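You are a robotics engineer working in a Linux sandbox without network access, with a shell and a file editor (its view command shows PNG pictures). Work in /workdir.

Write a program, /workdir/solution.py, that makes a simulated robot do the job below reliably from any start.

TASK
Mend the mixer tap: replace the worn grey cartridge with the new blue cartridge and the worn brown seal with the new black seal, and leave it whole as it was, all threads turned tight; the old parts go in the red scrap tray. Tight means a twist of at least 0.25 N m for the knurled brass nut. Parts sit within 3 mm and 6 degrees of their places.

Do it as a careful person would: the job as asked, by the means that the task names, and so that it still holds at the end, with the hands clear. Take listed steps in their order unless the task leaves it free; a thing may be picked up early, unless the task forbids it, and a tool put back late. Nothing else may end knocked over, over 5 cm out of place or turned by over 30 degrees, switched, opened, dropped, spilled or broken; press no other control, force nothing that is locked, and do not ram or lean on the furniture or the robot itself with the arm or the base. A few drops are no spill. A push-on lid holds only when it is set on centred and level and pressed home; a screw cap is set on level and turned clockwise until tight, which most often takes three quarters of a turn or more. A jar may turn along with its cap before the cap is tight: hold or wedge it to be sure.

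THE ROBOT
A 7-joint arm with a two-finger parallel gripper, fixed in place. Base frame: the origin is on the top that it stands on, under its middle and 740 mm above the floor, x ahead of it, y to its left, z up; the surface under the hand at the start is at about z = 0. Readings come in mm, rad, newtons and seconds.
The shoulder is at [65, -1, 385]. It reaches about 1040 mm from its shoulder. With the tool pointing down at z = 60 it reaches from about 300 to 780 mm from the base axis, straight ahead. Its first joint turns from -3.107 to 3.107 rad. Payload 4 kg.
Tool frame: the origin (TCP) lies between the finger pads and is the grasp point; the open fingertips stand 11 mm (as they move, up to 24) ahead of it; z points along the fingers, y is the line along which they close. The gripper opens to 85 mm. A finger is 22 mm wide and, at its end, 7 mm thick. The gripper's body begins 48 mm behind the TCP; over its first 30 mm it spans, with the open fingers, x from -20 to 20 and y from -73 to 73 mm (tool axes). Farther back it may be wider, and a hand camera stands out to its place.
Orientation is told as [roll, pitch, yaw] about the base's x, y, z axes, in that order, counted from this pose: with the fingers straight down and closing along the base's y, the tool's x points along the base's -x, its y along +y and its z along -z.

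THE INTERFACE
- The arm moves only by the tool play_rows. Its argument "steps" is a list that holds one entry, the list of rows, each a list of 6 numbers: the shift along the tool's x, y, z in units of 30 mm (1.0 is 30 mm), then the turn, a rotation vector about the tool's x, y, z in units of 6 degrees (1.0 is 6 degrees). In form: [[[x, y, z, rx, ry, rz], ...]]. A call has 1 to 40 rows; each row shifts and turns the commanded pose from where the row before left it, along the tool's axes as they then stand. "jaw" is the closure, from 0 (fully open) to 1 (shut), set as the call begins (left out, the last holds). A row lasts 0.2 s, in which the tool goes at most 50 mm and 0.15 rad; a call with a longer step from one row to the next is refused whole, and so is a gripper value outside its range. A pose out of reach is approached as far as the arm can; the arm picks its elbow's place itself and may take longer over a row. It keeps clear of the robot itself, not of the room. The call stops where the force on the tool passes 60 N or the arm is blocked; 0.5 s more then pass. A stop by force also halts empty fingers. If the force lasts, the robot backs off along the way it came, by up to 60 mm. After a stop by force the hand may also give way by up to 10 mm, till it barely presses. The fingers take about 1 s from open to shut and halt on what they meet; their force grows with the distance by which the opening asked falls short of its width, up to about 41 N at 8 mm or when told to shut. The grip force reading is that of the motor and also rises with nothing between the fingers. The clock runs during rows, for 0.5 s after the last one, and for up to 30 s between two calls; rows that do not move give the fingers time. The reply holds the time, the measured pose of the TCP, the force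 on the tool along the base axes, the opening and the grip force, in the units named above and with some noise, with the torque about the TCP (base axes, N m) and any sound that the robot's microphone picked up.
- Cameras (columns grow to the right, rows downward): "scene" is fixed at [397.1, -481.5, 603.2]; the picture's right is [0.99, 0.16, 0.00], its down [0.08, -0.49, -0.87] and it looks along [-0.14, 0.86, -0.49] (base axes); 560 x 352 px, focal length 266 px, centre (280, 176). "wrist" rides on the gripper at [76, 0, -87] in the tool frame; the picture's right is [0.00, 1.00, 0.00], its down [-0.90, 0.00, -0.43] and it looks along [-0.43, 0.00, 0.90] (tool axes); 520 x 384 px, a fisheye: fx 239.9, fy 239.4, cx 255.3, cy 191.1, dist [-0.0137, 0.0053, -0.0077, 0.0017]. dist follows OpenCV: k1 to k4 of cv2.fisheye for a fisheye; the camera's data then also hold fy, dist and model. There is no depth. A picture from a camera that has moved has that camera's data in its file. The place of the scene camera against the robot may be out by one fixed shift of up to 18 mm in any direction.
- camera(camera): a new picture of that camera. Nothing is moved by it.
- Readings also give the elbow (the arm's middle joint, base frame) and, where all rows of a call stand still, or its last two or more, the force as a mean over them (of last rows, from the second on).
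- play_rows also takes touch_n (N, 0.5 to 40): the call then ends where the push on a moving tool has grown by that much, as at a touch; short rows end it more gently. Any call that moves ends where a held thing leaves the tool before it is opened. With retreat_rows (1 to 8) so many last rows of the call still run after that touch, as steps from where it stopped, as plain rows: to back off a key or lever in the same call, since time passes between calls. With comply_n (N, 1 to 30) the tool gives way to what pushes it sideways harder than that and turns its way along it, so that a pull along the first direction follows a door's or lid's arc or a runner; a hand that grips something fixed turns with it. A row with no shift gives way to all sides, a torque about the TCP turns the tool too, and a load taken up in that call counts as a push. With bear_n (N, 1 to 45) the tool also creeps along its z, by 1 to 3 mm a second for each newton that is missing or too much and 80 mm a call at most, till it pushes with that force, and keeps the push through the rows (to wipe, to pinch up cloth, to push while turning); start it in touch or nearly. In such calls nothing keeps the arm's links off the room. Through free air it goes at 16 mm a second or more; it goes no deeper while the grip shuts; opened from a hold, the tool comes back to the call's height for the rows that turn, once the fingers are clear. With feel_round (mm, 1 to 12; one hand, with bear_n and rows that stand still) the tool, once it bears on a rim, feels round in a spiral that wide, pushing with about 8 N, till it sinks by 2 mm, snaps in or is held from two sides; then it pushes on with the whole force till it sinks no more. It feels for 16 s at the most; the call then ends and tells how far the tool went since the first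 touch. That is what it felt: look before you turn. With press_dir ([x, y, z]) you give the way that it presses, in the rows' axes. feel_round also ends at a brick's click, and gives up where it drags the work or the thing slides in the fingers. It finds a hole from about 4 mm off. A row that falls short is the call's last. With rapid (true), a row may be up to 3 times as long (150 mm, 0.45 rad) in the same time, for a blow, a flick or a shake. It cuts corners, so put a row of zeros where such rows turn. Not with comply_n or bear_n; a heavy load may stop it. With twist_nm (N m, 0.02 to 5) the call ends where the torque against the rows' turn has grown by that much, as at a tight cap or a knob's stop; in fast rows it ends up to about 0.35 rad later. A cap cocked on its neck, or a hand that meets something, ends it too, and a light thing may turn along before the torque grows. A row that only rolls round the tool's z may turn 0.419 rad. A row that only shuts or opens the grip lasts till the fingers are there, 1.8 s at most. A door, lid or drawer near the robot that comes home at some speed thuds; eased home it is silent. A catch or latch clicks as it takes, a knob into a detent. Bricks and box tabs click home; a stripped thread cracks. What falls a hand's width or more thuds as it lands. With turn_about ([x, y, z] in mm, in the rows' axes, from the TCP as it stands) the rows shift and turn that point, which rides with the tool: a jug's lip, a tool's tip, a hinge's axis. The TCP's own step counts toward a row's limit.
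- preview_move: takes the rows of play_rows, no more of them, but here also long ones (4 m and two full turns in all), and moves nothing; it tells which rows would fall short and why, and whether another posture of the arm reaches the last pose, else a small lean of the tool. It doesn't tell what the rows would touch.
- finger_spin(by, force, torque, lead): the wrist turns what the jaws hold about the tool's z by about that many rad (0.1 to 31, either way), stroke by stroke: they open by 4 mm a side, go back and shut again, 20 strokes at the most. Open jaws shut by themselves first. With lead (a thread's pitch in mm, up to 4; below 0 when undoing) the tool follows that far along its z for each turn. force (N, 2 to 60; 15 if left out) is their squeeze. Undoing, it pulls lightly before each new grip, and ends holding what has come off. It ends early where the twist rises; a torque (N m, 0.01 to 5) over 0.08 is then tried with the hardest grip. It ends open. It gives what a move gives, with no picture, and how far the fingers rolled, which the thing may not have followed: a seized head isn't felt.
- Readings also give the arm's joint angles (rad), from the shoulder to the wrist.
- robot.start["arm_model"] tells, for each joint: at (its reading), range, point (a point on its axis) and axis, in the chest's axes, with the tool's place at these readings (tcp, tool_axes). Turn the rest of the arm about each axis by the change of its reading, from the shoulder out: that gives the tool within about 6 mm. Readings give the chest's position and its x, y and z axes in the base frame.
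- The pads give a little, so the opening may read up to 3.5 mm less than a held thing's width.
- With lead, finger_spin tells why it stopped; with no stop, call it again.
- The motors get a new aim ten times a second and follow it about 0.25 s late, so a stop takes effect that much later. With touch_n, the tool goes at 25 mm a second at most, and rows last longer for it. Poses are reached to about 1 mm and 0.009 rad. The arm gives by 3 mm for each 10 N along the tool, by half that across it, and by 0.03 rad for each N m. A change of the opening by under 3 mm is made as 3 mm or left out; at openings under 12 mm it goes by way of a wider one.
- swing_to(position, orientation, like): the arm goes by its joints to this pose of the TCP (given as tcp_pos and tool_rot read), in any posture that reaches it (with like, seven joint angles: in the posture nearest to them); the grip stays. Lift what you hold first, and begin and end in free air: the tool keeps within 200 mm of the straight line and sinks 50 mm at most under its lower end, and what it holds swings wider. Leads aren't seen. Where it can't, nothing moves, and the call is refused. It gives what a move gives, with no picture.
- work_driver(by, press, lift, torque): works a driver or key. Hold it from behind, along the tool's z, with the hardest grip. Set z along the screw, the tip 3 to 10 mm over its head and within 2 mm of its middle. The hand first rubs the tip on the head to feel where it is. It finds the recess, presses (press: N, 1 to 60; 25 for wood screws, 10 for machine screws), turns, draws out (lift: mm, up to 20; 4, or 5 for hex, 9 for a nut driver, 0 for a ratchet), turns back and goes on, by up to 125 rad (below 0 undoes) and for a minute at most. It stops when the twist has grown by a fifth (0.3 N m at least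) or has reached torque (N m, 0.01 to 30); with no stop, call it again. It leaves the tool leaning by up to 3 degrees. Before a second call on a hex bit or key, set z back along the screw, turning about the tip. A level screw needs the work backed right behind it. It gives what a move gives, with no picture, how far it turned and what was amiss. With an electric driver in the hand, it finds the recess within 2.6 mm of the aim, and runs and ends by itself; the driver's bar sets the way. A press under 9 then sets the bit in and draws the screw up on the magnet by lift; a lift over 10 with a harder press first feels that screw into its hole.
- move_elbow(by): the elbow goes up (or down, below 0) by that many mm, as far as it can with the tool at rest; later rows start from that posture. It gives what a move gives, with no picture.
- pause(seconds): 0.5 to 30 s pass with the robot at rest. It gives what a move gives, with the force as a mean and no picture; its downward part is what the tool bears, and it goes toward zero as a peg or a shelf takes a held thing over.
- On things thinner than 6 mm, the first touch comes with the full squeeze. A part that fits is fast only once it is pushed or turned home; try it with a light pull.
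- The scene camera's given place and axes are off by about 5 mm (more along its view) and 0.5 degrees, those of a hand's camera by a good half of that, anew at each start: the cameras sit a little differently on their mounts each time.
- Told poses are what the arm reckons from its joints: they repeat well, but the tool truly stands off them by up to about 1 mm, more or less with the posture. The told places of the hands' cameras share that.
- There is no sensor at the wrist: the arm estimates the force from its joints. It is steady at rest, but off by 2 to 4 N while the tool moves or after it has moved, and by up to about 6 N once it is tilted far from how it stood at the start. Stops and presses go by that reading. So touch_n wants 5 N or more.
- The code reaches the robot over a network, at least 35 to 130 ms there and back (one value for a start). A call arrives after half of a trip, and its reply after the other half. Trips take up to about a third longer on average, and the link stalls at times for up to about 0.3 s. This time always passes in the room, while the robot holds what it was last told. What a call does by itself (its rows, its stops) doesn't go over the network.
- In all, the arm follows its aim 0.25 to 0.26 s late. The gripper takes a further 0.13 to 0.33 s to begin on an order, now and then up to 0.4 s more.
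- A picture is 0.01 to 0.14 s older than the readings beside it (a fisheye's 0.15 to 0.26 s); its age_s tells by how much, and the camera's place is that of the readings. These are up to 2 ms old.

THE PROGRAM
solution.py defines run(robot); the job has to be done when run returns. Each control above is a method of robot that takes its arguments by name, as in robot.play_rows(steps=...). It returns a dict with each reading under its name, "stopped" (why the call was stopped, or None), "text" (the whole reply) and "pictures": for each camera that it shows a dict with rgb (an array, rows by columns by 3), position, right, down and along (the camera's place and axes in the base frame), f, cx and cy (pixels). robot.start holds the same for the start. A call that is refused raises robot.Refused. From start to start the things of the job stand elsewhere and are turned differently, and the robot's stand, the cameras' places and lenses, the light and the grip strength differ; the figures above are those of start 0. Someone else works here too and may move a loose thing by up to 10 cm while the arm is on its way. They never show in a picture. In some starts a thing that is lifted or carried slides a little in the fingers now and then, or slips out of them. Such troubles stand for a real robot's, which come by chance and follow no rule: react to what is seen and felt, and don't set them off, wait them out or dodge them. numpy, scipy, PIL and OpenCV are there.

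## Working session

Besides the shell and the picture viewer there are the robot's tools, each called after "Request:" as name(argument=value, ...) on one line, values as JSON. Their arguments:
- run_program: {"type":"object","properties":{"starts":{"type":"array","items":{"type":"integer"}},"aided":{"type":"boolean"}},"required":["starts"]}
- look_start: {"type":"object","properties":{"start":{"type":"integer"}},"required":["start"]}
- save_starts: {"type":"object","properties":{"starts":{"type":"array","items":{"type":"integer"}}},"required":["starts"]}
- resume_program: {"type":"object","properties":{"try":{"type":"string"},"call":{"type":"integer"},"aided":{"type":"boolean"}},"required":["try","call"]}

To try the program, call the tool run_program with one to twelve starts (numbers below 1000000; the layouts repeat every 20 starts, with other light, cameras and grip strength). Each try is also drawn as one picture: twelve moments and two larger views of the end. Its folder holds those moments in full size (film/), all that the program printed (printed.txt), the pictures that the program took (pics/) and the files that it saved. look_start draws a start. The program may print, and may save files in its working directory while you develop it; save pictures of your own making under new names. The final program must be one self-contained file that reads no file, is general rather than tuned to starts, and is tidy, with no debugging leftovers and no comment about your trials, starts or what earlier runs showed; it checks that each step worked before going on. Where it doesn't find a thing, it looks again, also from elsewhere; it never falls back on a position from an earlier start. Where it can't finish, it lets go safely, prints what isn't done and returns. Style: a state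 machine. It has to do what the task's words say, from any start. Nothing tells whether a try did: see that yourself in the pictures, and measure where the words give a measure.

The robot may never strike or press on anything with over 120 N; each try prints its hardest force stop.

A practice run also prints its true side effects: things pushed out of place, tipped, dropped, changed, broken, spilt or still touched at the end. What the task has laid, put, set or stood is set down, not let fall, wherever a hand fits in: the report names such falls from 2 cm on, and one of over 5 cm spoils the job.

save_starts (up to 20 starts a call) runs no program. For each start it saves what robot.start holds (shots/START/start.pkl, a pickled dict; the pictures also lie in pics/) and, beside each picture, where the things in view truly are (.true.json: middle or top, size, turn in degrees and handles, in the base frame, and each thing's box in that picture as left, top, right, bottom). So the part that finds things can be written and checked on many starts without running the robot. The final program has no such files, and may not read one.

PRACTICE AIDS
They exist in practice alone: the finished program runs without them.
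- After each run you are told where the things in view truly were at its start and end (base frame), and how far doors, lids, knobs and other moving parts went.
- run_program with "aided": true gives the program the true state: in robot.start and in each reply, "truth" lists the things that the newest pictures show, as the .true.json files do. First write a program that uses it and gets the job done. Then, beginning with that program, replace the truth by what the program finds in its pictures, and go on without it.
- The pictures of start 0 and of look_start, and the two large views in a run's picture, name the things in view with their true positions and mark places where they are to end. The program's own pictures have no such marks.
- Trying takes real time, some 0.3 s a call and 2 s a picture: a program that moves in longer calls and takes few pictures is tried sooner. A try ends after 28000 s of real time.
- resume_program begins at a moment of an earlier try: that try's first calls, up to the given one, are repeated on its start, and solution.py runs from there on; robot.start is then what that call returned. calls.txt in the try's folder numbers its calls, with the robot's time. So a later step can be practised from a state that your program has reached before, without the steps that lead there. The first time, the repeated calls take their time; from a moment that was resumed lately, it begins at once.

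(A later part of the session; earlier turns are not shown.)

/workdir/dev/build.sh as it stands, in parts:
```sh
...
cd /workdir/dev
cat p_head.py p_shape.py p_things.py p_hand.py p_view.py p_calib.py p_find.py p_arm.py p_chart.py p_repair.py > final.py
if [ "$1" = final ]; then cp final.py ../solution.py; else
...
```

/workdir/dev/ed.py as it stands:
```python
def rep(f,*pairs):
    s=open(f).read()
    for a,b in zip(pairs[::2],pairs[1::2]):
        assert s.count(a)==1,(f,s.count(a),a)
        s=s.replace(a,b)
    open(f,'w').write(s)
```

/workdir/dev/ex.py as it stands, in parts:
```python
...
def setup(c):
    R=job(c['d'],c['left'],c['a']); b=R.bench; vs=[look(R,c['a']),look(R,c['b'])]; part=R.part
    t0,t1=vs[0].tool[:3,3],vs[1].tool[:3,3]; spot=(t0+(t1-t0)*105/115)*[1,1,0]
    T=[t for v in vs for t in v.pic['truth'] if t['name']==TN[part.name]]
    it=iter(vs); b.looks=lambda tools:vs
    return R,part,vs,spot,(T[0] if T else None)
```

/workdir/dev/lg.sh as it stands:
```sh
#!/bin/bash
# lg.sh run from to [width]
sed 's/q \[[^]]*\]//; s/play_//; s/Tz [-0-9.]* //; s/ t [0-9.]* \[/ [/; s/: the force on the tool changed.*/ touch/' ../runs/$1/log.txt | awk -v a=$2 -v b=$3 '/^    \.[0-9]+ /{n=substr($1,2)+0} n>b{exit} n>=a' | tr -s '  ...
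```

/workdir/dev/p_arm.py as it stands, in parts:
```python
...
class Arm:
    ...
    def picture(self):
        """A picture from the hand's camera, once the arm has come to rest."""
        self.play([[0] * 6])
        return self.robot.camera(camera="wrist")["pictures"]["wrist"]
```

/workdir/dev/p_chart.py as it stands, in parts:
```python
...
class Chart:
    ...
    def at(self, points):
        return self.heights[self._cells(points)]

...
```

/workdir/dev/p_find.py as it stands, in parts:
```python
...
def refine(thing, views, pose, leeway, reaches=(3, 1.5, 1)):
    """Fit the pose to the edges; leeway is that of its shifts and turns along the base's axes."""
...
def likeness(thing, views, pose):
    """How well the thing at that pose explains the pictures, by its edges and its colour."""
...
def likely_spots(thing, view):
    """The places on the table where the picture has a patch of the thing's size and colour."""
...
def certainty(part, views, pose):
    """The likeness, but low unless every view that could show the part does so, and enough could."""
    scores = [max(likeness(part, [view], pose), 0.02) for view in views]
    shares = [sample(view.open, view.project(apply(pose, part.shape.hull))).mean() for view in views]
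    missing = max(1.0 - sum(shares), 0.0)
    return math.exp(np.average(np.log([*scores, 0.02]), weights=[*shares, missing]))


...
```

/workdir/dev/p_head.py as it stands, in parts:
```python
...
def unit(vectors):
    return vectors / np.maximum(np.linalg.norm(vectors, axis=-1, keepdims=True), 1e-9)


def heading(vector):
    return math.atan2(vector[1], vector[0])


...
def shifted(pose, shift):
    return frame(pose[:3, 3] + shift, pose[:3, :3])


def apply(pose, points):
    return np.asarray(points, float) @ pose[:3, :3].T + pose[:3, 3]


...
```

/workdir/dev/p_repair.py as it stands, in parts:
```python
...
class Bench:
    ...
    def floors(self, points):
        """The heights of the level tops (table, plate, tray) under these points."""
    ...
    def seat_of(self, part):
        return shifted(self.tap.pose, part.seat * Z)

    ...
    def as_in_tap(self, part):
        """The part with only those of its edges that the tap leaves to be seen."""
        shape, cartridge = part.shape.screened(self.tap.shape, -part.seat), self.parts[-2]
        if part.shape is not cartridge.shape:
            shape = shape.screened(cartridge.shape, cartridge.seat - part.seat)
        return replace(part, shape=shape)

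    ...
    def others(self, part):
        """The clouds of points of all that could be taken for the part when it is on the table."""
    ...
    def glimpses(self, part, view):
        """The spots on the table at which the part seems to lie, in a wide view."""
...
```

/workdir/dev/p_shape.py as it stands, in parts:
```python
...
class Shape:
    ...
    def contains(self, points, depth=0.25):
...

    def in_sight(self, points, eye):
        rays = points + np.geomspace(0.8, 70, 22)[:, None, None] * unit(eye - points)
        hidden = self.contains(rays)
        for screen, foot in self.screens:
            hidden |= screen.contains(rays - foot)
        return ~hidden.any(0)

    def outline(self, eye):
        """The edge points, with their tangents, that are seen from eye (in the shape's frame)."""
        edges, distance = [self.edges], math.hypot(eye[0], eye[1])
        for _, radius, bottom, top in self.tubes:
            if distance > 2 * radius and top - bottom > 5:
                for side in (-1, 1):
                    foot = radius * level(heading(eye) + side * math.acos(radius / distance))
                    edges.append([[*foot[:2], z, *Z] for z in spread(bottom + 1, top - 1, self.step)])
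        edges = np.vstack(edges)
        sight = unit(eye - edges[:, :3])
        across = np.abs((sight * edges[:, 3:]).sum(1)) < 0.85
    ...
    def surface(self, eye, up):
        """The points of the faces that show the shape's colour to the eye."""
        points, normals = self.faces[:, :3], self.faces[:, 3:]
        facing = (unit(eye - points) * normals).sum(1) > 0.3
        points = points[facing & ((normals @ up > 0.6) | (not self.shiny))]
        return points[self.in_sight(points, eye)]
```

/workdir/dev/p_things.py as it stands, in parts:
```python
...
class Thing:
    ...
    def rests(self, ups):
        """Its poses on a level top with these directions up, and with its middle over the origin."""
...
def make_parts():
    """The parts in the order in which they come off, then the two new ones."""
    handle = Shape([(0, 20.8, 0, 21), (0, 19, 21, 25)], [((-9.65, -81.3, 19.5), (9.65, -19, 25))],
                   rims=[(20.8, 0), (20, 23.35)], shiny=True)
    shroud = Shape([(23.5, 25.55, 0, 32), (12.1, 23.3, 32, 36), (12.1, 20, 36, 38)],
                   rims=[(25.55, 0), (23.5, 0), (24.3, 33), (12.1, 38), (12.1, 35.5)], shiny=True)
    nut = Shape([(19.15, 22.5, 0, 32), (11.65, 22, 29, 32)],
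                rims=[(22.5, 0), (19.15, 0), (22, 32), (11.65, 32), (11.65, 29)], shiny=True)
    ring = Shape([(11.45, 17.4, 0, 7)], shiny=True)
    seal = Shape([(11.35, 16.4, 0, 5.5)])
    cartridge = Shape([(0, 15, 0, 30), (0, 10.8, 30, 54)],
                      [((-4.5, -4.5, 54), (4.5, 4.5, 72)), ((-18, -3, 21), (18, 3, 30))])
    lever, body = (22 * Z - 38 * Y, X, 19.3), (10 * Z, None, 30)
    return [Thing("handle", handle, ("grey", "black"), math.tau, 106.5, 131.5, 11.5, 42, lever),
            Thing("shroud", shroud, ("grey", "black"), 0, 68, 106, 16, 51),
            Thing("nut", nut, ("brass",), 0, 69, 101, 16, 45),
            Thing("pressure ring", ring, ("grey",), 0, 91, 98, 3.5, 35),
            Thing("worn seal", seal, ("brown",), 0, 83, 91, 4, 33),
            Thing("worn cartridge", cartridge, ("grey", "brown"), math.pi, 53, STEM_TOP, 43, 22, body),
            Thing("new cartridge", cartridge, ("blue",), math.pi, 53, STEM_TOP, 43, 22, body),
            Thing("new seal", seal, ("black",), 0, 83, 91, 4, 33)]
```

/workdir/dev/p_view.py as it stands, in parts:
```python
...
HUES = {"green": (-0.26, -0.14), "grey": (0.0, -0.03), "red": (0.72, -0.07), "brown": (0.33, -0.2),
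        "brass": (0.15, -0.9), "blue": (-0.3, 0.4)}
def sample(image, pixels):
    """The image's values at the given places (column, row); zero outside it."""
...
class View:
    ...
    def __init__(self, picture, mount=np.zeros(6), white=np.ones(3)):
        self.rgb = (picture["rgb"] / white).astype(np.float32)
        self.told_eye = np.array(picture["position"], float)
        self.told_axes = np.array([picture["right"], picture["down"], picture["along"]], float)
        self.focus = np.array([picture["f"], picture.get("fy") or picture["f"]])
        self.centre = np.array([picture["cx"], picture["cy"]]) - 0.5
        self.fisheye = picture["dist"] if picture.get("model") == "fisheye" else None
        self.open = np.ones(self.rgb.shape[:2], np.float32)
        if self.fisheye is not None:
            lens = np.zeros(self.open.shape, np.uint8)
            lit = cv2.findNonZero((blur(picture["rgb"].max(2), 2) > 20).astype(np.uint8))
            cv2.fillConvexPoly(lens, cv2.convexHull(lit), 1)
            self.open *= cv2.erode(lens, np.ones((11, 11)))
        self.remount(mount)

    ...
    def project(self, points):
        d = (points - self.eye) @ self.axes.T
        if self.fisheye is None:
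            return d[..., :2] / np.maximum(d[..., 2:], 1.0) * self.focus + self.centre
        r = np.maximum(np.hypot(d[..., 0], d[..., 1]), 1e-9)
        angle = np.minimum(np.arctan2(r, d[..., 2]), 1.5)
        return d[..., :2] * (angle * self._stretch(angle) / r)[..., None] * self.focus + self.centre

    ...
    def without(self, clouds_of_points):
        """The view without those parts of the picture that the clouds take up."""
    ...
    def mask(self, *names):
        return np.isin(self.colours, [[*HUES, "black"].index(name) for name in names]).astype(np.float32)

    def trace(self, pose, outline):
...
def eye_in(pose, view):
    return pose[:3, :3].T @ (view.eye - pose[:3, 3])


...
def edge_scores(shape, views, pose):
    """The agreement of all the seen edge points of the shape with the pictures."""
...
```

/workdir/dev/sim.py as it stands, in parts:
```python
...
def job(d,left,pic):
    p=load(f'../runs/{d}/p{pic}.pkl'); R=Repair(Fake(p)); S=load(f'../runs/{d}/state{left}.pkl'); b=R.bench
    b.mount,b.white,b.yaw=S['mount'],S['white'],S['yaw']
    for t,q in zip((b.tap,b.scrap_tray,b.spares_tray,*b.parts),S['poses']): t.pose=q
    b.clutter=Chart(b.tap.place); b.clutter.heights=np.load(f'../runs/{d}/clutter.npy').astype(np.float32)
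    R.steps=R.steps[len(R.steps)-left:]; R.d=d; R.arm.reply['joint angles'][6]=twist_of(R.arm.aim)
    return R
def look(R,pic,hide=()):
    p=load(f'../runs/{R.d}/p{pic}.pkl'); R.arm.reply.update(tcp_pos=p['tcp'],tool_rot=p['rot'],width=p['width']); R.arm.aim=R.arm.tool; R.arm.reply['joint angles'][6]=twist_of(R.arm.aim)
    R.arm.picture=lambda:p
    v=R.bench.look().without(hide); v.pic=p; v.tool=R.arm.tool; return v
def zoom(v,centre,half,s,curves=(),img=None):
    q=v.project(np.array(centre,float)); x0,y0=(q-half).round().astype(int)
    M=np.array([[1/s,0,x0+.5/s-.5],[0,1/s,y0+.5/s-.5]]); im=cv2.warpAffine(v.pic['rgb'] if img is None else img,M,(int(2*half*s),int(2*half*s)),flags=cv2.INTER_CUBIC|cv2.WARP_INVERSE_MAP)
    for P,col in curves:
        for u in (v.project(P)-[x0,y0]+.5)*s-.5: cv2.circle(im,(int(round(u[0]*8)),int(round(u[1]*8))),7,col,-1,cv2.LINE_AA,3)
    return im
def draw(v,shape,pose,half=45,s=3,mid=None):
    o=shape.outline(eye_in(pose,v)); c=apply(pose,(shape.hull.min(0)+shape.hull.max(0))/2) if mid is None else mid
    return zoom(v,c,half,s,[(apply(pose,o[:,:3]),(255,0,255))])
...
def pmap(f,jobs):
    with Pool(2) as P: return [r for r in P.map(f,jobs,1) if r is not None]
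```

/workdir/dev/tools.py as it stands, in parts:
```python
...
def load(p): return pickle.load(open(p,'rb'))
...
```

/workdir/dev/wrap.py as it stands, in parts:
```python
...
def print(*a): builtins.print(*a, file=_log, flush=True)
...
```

View /tmp/a.png

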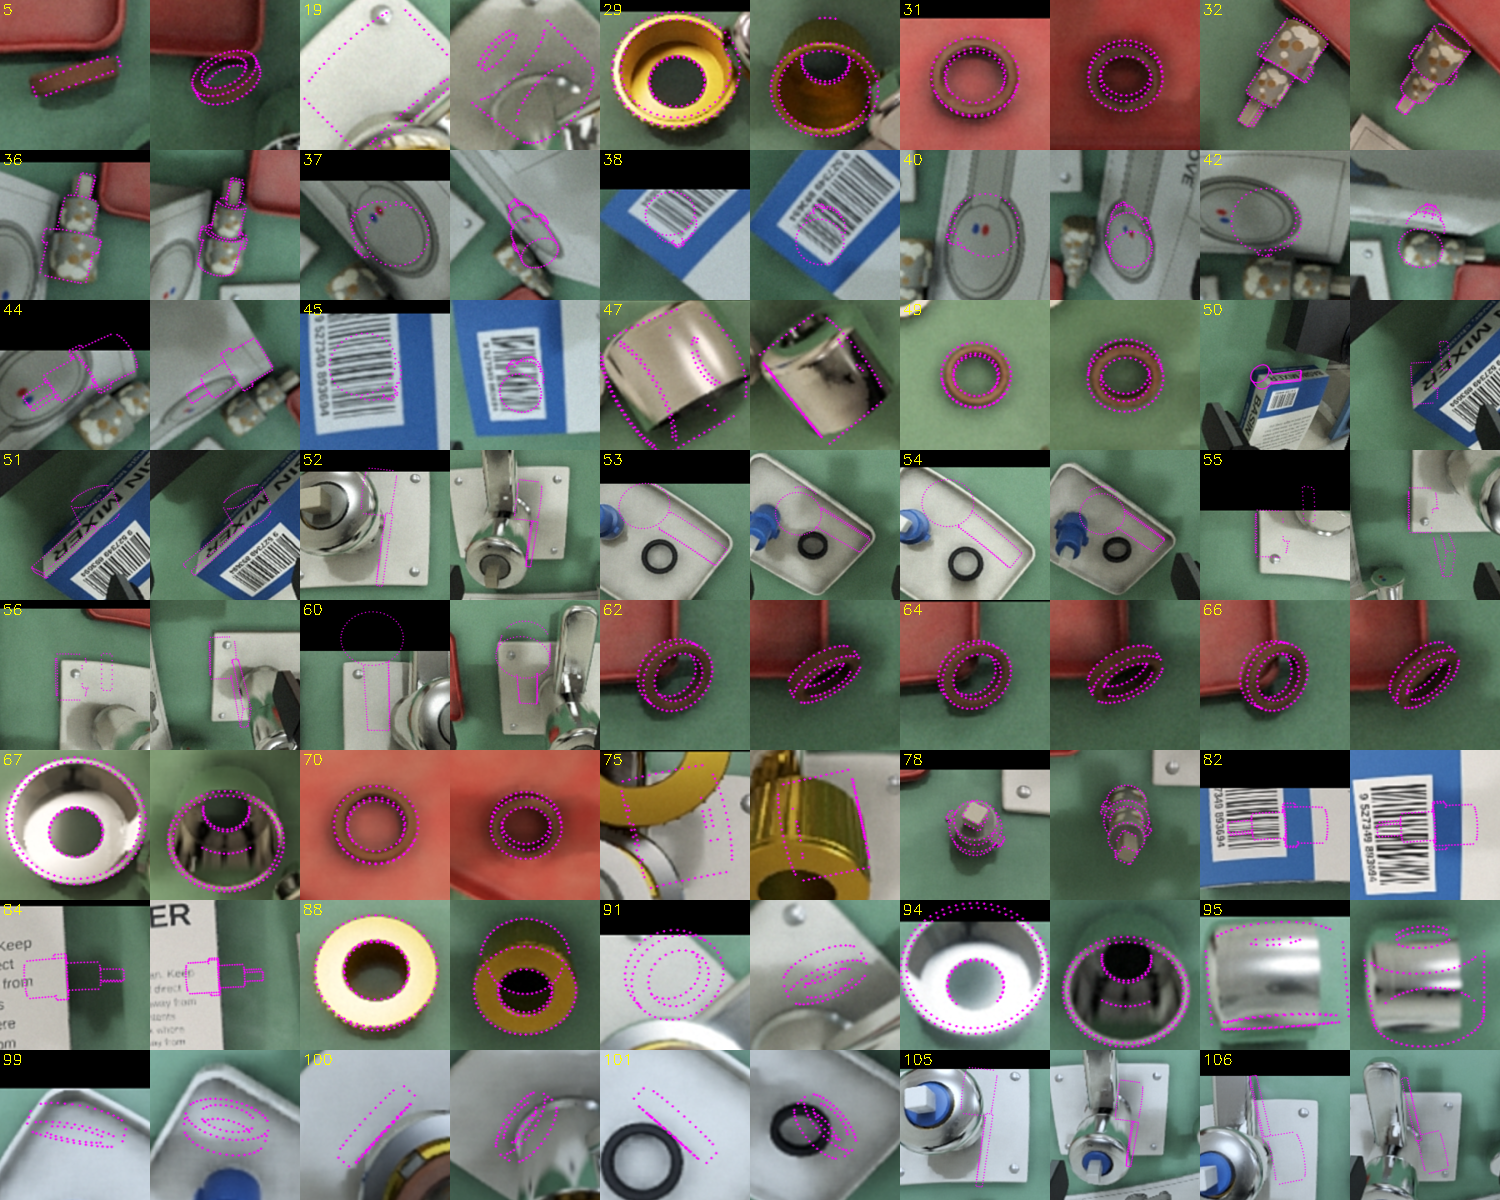

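```bash
cd /workdir/dev; cat > x4.py <<'E'
from ex import *
r=pickle.load(open('/tmp/r.pkl','rb')); ims=[]
for k,c in enumerate(r):
    if c['name']!='shroud' or c['ttilt']!=90 or c['near']>25: continue
    R,part,vs,spot,T=setup(c); views=[v.without(R.bench.others(part)) for v in vs]; out=[]
    for rest in part.rests([Y]):
        pose=refine(part,views,shifted(rest,np.array(T['centre'])*[1,1,0]+R.bench.floors([T['centre']])[0]*Z),(1,1,0,0,0,.1)); out.append((certainty(part,views,pose),pose))
    print(k,c['d'],c['b'],T['yaw'],' '.join(f'{math.degrees(heading(p[:3,2])):.0f}:{s:.2f}' for s,p in out))
    if len(ims)<6:
        s,pose=max(out,key=first); ims.append(np.hstack([draw(v,part.shape,pose,half=50,s=3) for v in vs]+[zoom(vs[1],T['centre'],50,3,img=(np.dstack([views[1].mask('grey'),views[1].mask('green'),views[1].mask('black')])*255).astype(np.uint8))]))
cv2.imwrite('/tmp/a.png',np.vstack(ims[:4])[...,::-1])
E
python x4.py
```

```text
16 029_start1 651 -152.0 -91:0.02 -71:0.04 -53:0.06 -34:0.02 -20:0.03 4:0.05 17:0.11 32:0.17 53:0.08 71:0.02 92:0.02 115:0.16 120:0.20 143:0.03 157:0.02 178:0.05 -162:0.16 -150:0.22 -128:0.09 -107:0.03 -91:0.02
17 029_start1 660 -152.0 -85:0.02 -72:0.04 -57:0.06 -35:0.02 -20:0.03 3:0.08 15:0.14 37:0.14 52:0.08 72:0.03 88:0.03 116:0.18 120:0.21 144:0.02 160:0.02 -180:0.06 -162:0.16 -147:0.18 -128:0.08 -109:0.02 -87:0.02
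47 029_start3 88 -112.0 -93:0.06 -73:0.05 -51:0.02 -30:0.10 -21:0.19 -3:0.04 17:0.03 37:0.05 55:0.10 71:0.08 90:0.07 105:0.02 125:0.02 147:0.04 162:0.06 180:0.03 -165:0.02 -147:0.02 -128:0.05 -108:0.08 -93:0.06
95 029_start8 524 132.0 -90:0.03 -73:0.09 -54:0.14 -39:0.12 -21:0.05 -0:0.02 17:0.02 41:0.16 51:0.02 70:0.02 90:0.02 109:0.08 128:0.12 145:0.11 162:0.06 175:0.03 -159:0.03 -142:0.09 -127:0.04 -110:0.03 -91:0.03
```

View /tmp/a.png

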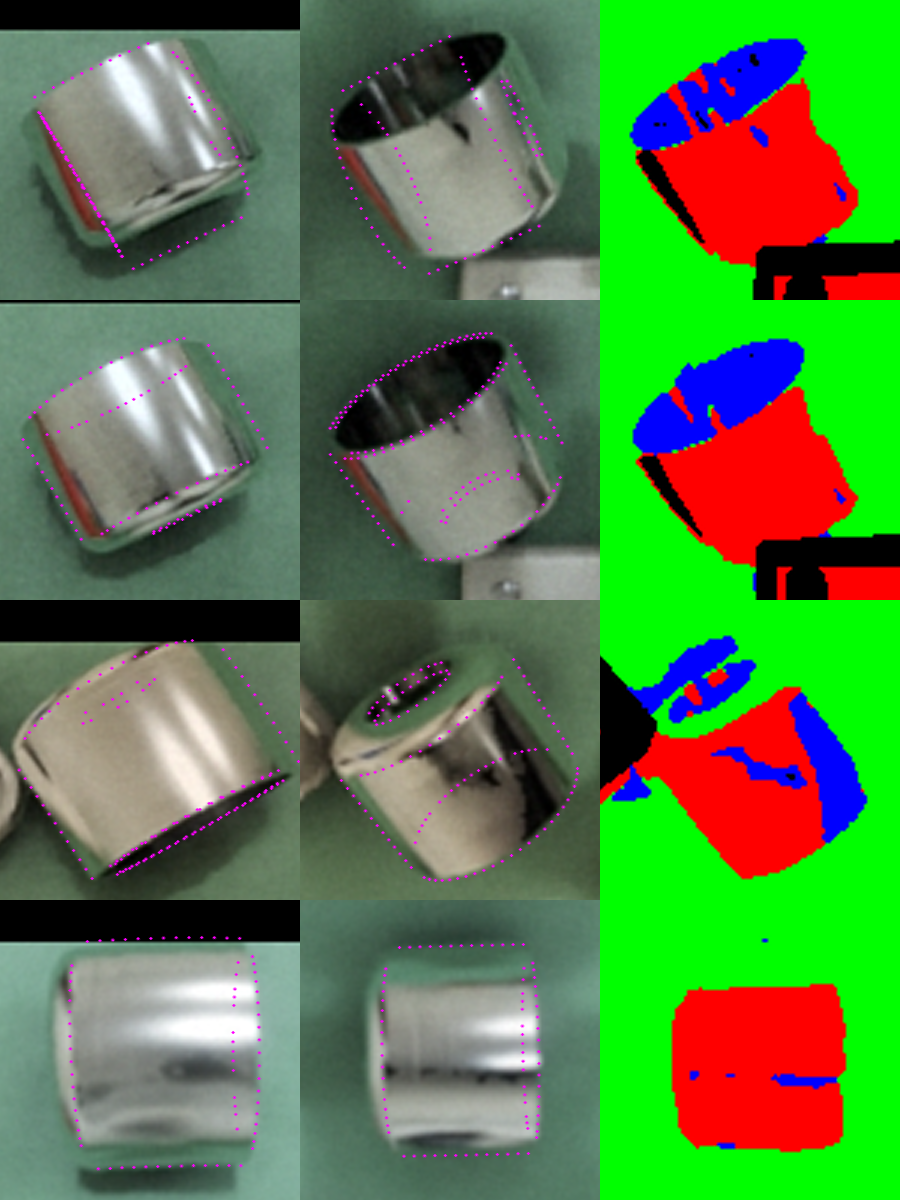

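```bash
cd /workdir/dev; python - <<'E'
from ed import rep
rep('p_shape.py','''    def in_sight(self, points, eye):
        rays = points + np.geomspace(0.8, 70, 22)[:, None, None] * unit(eye - points)
        hidden = self.contains(rays)
        for screen, foot in self.screens:
            hidden |= screen.contains(rays - foot)
        return ~hidden.any(0)
''','''    def in_sight(self, points, eye):
        """Whether the eye sees the points; each ray is probed where it passes just under a face."""
        rays, probes = unit(eye - points) + 1e-9, []
        run = (rays[:, :2] ** 2).sum(1)
        nearest = -(points * rays)[:, :2].sum(1) / run
        miss = (points[:, :2] ** 2).sum(1) - run * nearest ** 2
        for _, radius, bottom, top in self.tubes:
            half = np.sqrt(np.maximum((radius - 0.5) ** 2 - miss, 0) / run)
            probes += [nearest - half, nearest + half]
            probes += [(z - points[:, 2]) / rays[:, 2] for z in (bottom + 0.3, top - 0.3)]
        for low, high in self.boxes:
            probes += [*((low + 0.5 - points) / rays).T, *((high - 0.5 - points) / rays).T]
        seen = ~self.contains(points + np.maximum(probes, 0.8)[..., None] * rays).any(0)
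        for screen, foot in self.screens:
            seen &= screen.in_sight(points - foot, eye - foot)
        return seen
''')
rep('p_view.py','''        self.told_eye =''','''        self.glare = picture["rgb"][..., :2].min(2) > 235
        self.told_eye =''','''        return np.isin(self.colours, [[*HUES, "black"].index(name) for name in names]).astype(np.float32)
''','''        mask = np.isin(self.colours, [[*HUES, "black"].index(name) for name in names])
        return (mask | self.glare if "brass" in names else mask) * self.open
''')
E
python x4.py; cat > x5.py <<'E'
from ex import *
r=pickle.load(open('/tmp/r.pkl','rb'))
def f(c):
    if not(c['err']<4 or c['err']==999 and c['s']>.25): return
    R,part,vs,spot,T=setup(c); views=[v.without(R.bench.others(part)) for v in vs]; pose=c['pose']
    cols=np.mean([[sample(v.mask(n),v.project(apply(pose,part.shape.surface(eye_in(pose,v),pose[2,:3])))).mean() for n in [*HUES,'black']] for v in views],0)
    return part.name,round(c['tilt']/45)*45,certainty(part,views,pose),edge_scores(part.shape,views,pose).mean(),cols
o=pmap(f,r); print([*HUES,'black'])
for n in sorted({x[:2] for x in o}):
    q=[x for x in o if x[:2]==n]; print(n,len(q),'cert %.2f..%.2f edge %.2f'%(min(x[2] for x in q),max(x[2] for x in q),np.mean([x[3] for x in q])),np.mean([x[4] for x in q],0))
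E
python x5.py
```

```text
16 029_start1 651 -152.0 -90:0.02 -71:0.05 -53:0.06 -35:0.02 -20:0.03 4:0.05 16:0.11 32:0.18 51:0.09 71:0.03 93:0.04 115:0.21 120:0.25 142:0.04 156:0.03 178:0.05 -161:0.16 -150:0.22 -128:0.10 -107:0.03 -91:0.02
17 029_start1 660 -152.0 -86:0.02 -72:0.04 -57:0.06 -35:0.02 -21:0.03 4:0.07 15:0.14 37:0.13 50:0.09 68:0.03 91:0.03 115:0.23 120:0.27 144:0.03 159:0.03 180:0.05 -162:0.17 -147:0.18 -128:0.08 -108:0.03 -89:0.02
47 029_start3 88 -112.0 -92:0.05 -74:0.03 -50:0.02 -30:0.12 -21:0.22 -3:0.06 16:0.03 35:0.04 55:0.09 69:0.05 90:0.07 104:0.03 124:0.02 147:0.07 162:0.10 179:0.04 -165:0.02 -147:0.03 -128:0.08 -110:0.07 -92:0.05
95 029_start8 524 132.0 -89:0.04 -73:0.09 -55:0.15 -39:0.10 -20:0.04 1:0.02 21:0.04 41:0.25 51:0.04 70:0.02 90:0.03 107:0.07 129:0.10 144:0.10 163:0.07 176:0.03 -159:0.03 -139:0.14 -129:0.07 -111:0.03 -90:0.04
['green', 'grey', 'red', 'brown', 'brass', 'blue', 'black']
('handle', 0) 5 cert 0.31..0.59 edge 0.45 [0.03 0.93 0.   0.   0.07 0.01 0.  ]
('handle', 90) 1 cert 0.23..0.23 edge 0.29 [0.04 0.93 0.   0.   0.01 0.   0.03]
('handle', 180) 1 cert 0.40..0.40 edge 0.48 [0.02 0.96 0.   0.   0.13 0.   0.02]
('new cartridge', 0) 1 cert 0.24..0.24 edge 0.42 [0.01 0.29 0.   0.   0.   0.7  0.  ]
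('new cartridge', 90) 2 cert 0.26..0.33 edge 0.48 [0.01 0.23 0.   0.   0.01 0.69 0.  ]
('nut', 0) 3 cert 0.29..0.52 edge 0.66 [0.01 0.24 0.   0.06 0.78 0.   0.  ]
('nut', 90) 3 cert 0.40..0.42 edge 0.58 [0.03 0.02 0.   0.03 0.89 0.   0.  ]
('nut', 180) 2 cert 0.40..0.43 edge 0.60 [0.01 0.11 0.   0.06 0.77 0.   0.  ]
('pressure ring', 0) 2 cert 0.55..0.56 edge 0.72 [0.   0.95 0.   0.   0.05 0.   0.  ]
('shroud', 0) 3 cert 0.36..0.37 edge 0.58 [0.24 0.7  0.   0.   0.02 0.   0.01]
('shroud', 90) 2 cert 0.21..0.21 edge 0.34 [0.12 0.8  0.   0.01 0.02 0.   0.06]
('shroud', 180) 8 cert 0.42..0.52 edge 0.56 [0.01 0.84 0.   0.   0.05 0.   0.12]
('worn cartridge', 0) 4 cert 0.19..0.25 edge 0.31 [0.01 0.79 0.01 0.11 0.   0.   0.07]
('worn cartridge', 90) 4 cert 0.18..0.28 edge 0.32 [0.02 0.72 0.01 0.14 0.   0.   0.05]
('worn seal', 0) 9 cert 0.33..0.44 edge 0.52 [0.   0.03 0.07 0.86 0.   0.   0.  ]
('worn seal', 45) 3 cert 0.28..0.38 edge 0.53 [0.   0.02 0.04 0.6  0.   0.   0.01]
('worn seal', 90) 3 cert 0.15..0.26 edge 0.36 [0.   0.01 0.01 0.72 0.   0.   0.01]
```

```bash
cd /workdir/dev; ./lg.sh 029_start6 268 330 | grep -v '^ \.' | head -30; python - <<'E'
from sim import *
R=job('029_start6',8,281); b=R.bench; part=R.part; part.pose=None; ims=[]
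for p in (281,284,287):
    v=look(R,p); w=v.without(b.others(part)); sp=likely_spots(part,w); T=[t['centre'] for t in v.pic['truth'] if 'blue cart' in t['name']]; print(p,T,sp[:5,:2].ravel(),b.clutter.at(sp[:5]),b.glimpses(part,w))
    c=np.array([437,111,15.]); ims.append(np.vstack([zoom(v,c,50,3),zoom(v,c,50,3,img=(np.dstack([w.mask('grey'),w.mask('green'),w.mask('blue')])*255).astype(np.uint8))]))
cv2.imwrite('/tmp/a.png',np.hstack(ims)[...,::-1])
E
```

```text
LIFT [new cartridge] call 269 t 388.2
 T [-105.1 -149.2 40. ] tilt 0 yaw -30.0 [4.0, 76.0]
 fit_in_hand() -> ([0.23, -0.09, -0.01] 0.22) p271 0.1s
FIT [new cartridge] call 271 t 389.0
FORCED DROP
RECOVER [new cartridge] call 273 t 393.2
The new cartridge has slipped out of the fingers.
LOCATE [new cartridge] call 276 t 397.8
 T [-100.1 -59.6 15. ] tilt 90 yaw 43.0 [-7.0, 38.0]
 L[is_seated] new cartridge 0.00 <[-0. 0. 51.8] tilt 0 yaw -0>
 is_seated() -> False p281 0.1s
 T [-100.1 -59.6 15. ] tilt 90 yaw 43.0 [-7.0, 38.0]
 T [-100.1 -59.6 15. ] tilt 90 yaw 43.0 [-7.0, 38.0]
 examine_tap(new cartridge) -> (0.00 None) p287 1.0s
 T [-100.1 -59.6 15. ] tilt 90 yaw 43.0 [-7.0, 38.0]
 T [-100.1 -59.6 15. ] tilt 90 yaw 43.0 [-7.0, 38.0]
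 T [-100.1 -59.6 15. ] tilt 90 yaw 43.0 [-7.0, 38.0]
 T [-100.1 -59.6 15. ] tilt 90 yaw 43.0 [-7.0, 38.0]
 T [-100.1 -59.6 15. ] tilt 90 yaw 43.0 [-7.0, 38.0]
 T [-100.1 -59.6 15. ] tilt 90 yaw 43.0 [-7.0, 38.0]
 T [-100.1 -59.6 15. ] tilt 90 yaw 43.0 [-7.0, 38.0]
 examine(new cartridge) -> (0.05 <[-513.1 129.9 14.1] tilt 98 yaw 100>) p309 1.1s
 T [-100.1 -59.6 15. ] tilt 90 yaw 43.0 [-7.0, 38.0]
 T [-100.1 -59.6 15. ] tilt 90 yaw 43.0 [-7.0, 38.0]
 T [-100.1 -59.6 15. ] tilt 90 yaw 43.0 [-7.0, 38.0]
 T [-100.1 -59.6 15. ] tilt 90 yaw 43.0 [-7.0, 38.0]
 examine(new cartridge) -> (0.06 <[-393.4 145.8 -5.8] tilt 2 yaw 92>) p323 1.1s
 T [-100.1 -59.6 15. ] tilt 90 yaw 43.0 [-7.0, 38.0]
 T [-100.1 -59.6 15. ] tilt 90 yaw 43.0 [-7.0, 38.0]
 examine(new cartridge) -> (0.08 <[-381.5 130.5 13.8] tilt 94 yaw -88>) p329 1.1s
281 [[437.0, 111.0, 15.0]] [ -65.11  420.    959.89  290.    174.89  330.   1234.89  525.     74.89  435.  ] [177.  27.   0. 260. 178.] []
284 [[437.0, 111.0, 15.0]] [ -53.62  399.79  961.38  294.79  176.38  339.79 1076.38  284.79  981.38  439.79] [143.  31.   0.  66.  38.] []
287 [[437.0, 111.0, 15.0]] [-100.72  414.69  959.28  289.69 1234.28  509.69  174.28  329.69   84.28  429.69] [158.  27. 260.   0. 160.] []
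```

View /tmp/a.png

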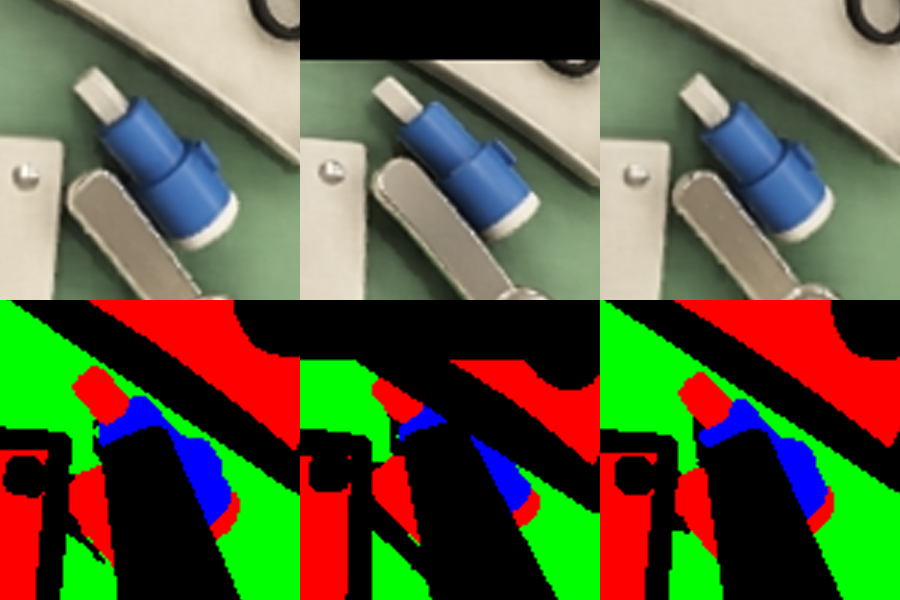

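```bash
cd /workdir/dev; sed -i 's/cartridge, ("grey", "brown"),/cartridge, ("grey", "brown", "black"),/' p_things.py; cat > x6.py <<'E'
from ex import *
cs=[]
for d in sorted(glob.glob('../runs/027_start*')+glob.glob('../runs/029_start*')+glob.glob('../runs/025_start*')):
    pos=[]
    for l in open(d+'/log.txt'):
        if m:=re.match(r'   L\[is_seated\] (.*) (-?[\d.]+) <',l): name,s=m[1],float(m[2])
        if (m:=re.match(r'  is_seated\(\) -> True p(\d+)',l)) and s>.1: cs.append((d[8:],int(m[1]),name))
above={'shroud':['handle'],'nut':['shroud'],'pressure ring':['nut'],'worn seal':['pressure ring'],'new seal':['pressure ring'],'worn cartridge':['worn seal'],'new cartridge':['new seal'],'handle':[]}
def f(c):
    R=job(c[0],12,c[1]); b=R.bench; v=[look(R,c[1])]; out=[]
    for n in [c[2]]+above[c[2]]:
        part=[p for p in b.parts if p.name==n][0]; shown=b.as_in_tap(part)
        pose=refine(shown,v,b.seat_of(part),(0.3,0.3,4,0,0,0.1),(6,3,1.5,1)); out.append((n,n==c[2],likeness(shown,v,pose),pose[2,3]-part.seat,c))
    return out
o=sum(pmap(f,cs),[])
for n in sorted({x[:2] for x in o}):
    q=np.array([x[2:4] for x in o if x[:2]==n]); print(n,len(q),np.percentile(q[:,0],[0,10,50,90,100]),np.percentile(q[:,1],[0,50,100]))
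E
python x6.py
```

```text
('handle', False) 41 [0.02 0.03 0.05 0.06 0.07] [-9.06 -6.9   4.13]
('handle', True) 41 [0.3  0.36 0.43 0.46 0.48] [-0.65  0.93  1.71]
('new cartridge', True) 23 [0.14 0.15 0.17 0.19 0.2 ] [-2.26  0.05  4.33]
('new seal', False) 23 [0.   0.01 0.02 0.03 0.04] [-6.26 -3.91 -2.57]
('new seal', True) 14 [0.15 0.15 0.18 0.19 0.2 ] [-0.64  0.67  1.66]
('nut', False) 42 [0.01 0.01 0.01 0.02 0.02] [-4.94 -3.09  0.8 ]
('nut', True) 43 [0.16 0.42 0.45 0.5  0.53] [-2.1  -0.66  0.58]
('pressure ring', False) 41 [0.03 0.05 0.08 0.1  0.11] [-10.84  -6.14   0.57]
('pressure ring', True) 42 [0.32 0.33 0.36 0.38 0.39] [-1.51 -0.13  1.24]
('shroud', False) 43 [0.02 0.05 0.05 0.08 0.09] [-2.03  0.44  2.18]
('shroud', True) 41 [0.28 0.3  0.32 0.34 0.35] [0.44 2.21 3.24]
('worn cartridge', True) 23 [0.12 0.13 0.19 0.23 0.25] [-2.53 -0.32  3.21]
('worn seal', False) 23 [0.01 0.01 0.01 0.02 0.03] [-3.   -1.93 -0.23]
('worn seal', True) 27 [0.22 0.24 0.28 0.31 0.33] [-0.51  0.64  2.01]
```

```bash
cd /workdir/dev; for s in 14 0 1 3 5 7; do echo == $s; awk '/^LIFT \[worn seal\]/{c++} c==1&&n<7{print;n++}' ../runs/029_start$s/log.txt | sed 's/q \[[^]]*\]//; s/play_//; s/Tz [-0-9.]* //; s/ t [0-9.]* \[/ [/' | tr -s ' ' | cut -c1-130 | tail -6; done; grep -h -B3 -m1 '^LIFT \[worn seal\]' ../runs/029_start{14,0,1}/log.txt | tr -s ' ' | cut -c1-110
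```

```text
== 14
 .208 6 [ 2.1 1. 135.7] L0.6 F [-0.8, -0.5, 0.4] w 32.9 
 .209 1 {'jaw': 0.51} [ 1.3 0.7 135.3] L0.3 F [-1.9, 0.2, -1.6] w 41.4 
 .210 1 [ -0.5 -0. 117.3] L0.2 F [-1.0, -0.9, -0.3] w 41.4 
 .211 1 {'jaw': 1.0} [ 1.7 0.2 118.4] L0.3 F [0.4, 0.5, 0.6] w 33.7 
 .212 4 [ -0.3 -0.7 145.1] L0.2 F [-0.1, 1.4, -7.8] w 8.9 
SET_DOWN [worn seal] call 212 t 333.3
== 0
 .180 6 [ 0.5 0. 133.4] L0.0 F [-1.0, -0.2, -1.2] w 32.6 
 .181 1 {'jaw': 0.51} [ 0.3 -0. 133.2] L0.1 F [-1.3, -0.4, 0.5] w 41.5 
 .182 1 [ 0.1 -0.2 117.8] L0.1 F [1.3, 0.6, 0.8] w 41.5 
 .183 1 {'jaw': 1.0} [ 0.1 -0.3 118. ] L0.1 F [1.2, 0.3, 1.3] w 33.3 
 .184 4 [ -0.7 0.2 148.4] L0.1 F [-0.3, 1.6, 0.5] w 20.4 
SET_DOWN [worn seal] call 184 t 291.8
== 1
 .183 6 [ 1.9 1.1 135.1] L0.2 F [-1.7, 0.4, 0.4] w 32.8 
 .184 1 {'jaw': 0.51} [ 1.5 1.1 134.2] L0.3 F [-1.7, 1.7, 0.9] w 41.6 
 .185 1 [ -0.3 0.4 117.5] L0.3 F [-0.7, 0.2, 0.6] w 41.6 
 .186 1 {'jaw': 1.0} [ 1.1 0.8 117.8] L0.1 F [1.3, 1.3, 0.9] w 33.6 
 .187 4 [ -0.2 1. 147.3] L0.2 F [0.7, 1.4, 0.4] w 16.0 
SET_DOWN [worn seal] call 187 t 313.7
== 3
== 5
 .282 6 [ 0.7 0.9 132.9] L0.2 F [0.0, -0.8, -1.9] w 32.8 
 .283 1 {'jaw': 0.51} [ 0.7 0.6 132.9] L0.2 F [0.3, -2.0, 0.1] w 42.0 
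 .284 1 [ -0.3 -0.2 118. ] L0.2 F [-1.0, -0.9, 0.5] w 42.0 
 .285 1 [ -0.2 -0.2 117.5] L0.2 F [-0.4, -1.1, 1.0] w 42.0 
 .286 1 {'jaw': 1.0} [ 0.1 0. 116.8] L0.2 F [0.2, -1.1, -0.6] w 33.2 
 .287 4 [ -0.2 0.2 147.4] L0.3 F [1.1, -0.3, -1.6] w 16.5 
== 7
 .208 6 [ 2.6 2.1 136.5] L0.3 F [-0.8, 1.6, 1.3] w 32.9 
 .209 1 {'jaw': 0.51} [ 1.6 1.4 135.1] L0.1 F [-0.5, 1.8, 0.2] w 41.5 
 .210 1 [ -0.2 -0.5 117.3] L0.1 F [-1.5, 0.4, 0.4] w 41.5 
 .211 1 {'jaw': 1.0} [ 1.3 -0.1 117.6] L0.3 F [2.8, 1.4, 0.6] w 33.5 
 .212 4 [ 0.3 0.2 147.4] L0.2 F [-0.5, 1.0, 0.0] w 15.5 
SET_DOWN [worn seal] call 212 t 317.1
 .205 play_ 2 t 322.5 [ -0.4 -0. 146.6] L0.1 F [-2.2, -0.4, -1.0] Tz 0.16 w 47.4 q [-0.1 0.7 -2.2] 
 .206 play_ 9 {'touch_n': 12} t 324.9 [ -0.5 0.2 107.5] L0.1 F [-2.3, -0.8, 1.4] Tz -0.12 w 47.4 q [-0.1 0.6 -
 .207 play_ 1 {'jaw': 1.0} t 326.3 [ 0.1 -0. 107.5] L0.2 F [-0.9, -0.4, 0.3] Tz -0.11 w 32.9 q [-0.1 0.6 -2.2]
LIFT [worn seal] call 207 t 326.3
--
 .177 play_ 2 t 281.2 [ -0.3 0.4 146.8] L0.1 F [-0.9, -0.9, 1.5] Tz 0.1 w 47.3 q [ 0.1 0.8 -1.8] 
 .178 play_ 9 {'touch_n': 12} t 283.6 [ -0.2 0.1 107.5] L0.1 F [-0.1, 1.9, 1.3] Tz 0.22 w 47.3 q [ 0.1 0.7 -1.
 .179 play_ 1 {'jaw': 1.0} t 284.9 [ 0.1 0.1 107.5] L0.1 F [0.5, 1.7, 0.9] Tz 0.23 w 32.6 q [ 0.1 0.7 -1.8] 
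LIFT [worn seal] call 179 t 284.9
--
 .180 play_ 2 t 302.4 [ -0.3 0.7 146.9] L0.3 F [-0.8, 2.3, 1.6] Tz 0.02 w 47.2 q [-0. 0.8 -2.1] 
 .181 play_ 9 {'touch_n': 12} t 304.8 [ -0.3 0.7 106.8] L0.2 F [1.5, 1.0, 1.7] Tz 0.13 w 47.2 q [-0. 0.7 -2.1]
 .182 play_ 1 {'jaw': 1.0} t 306.1 [ 0.6 0.6 106.9] L0.3 F [1.4, 1.0, 1.5] Tz 0.2 w 32.8 q [-0. 0.7 -2.1] 
LIFT [worn seal] call 182 t 306.1
```

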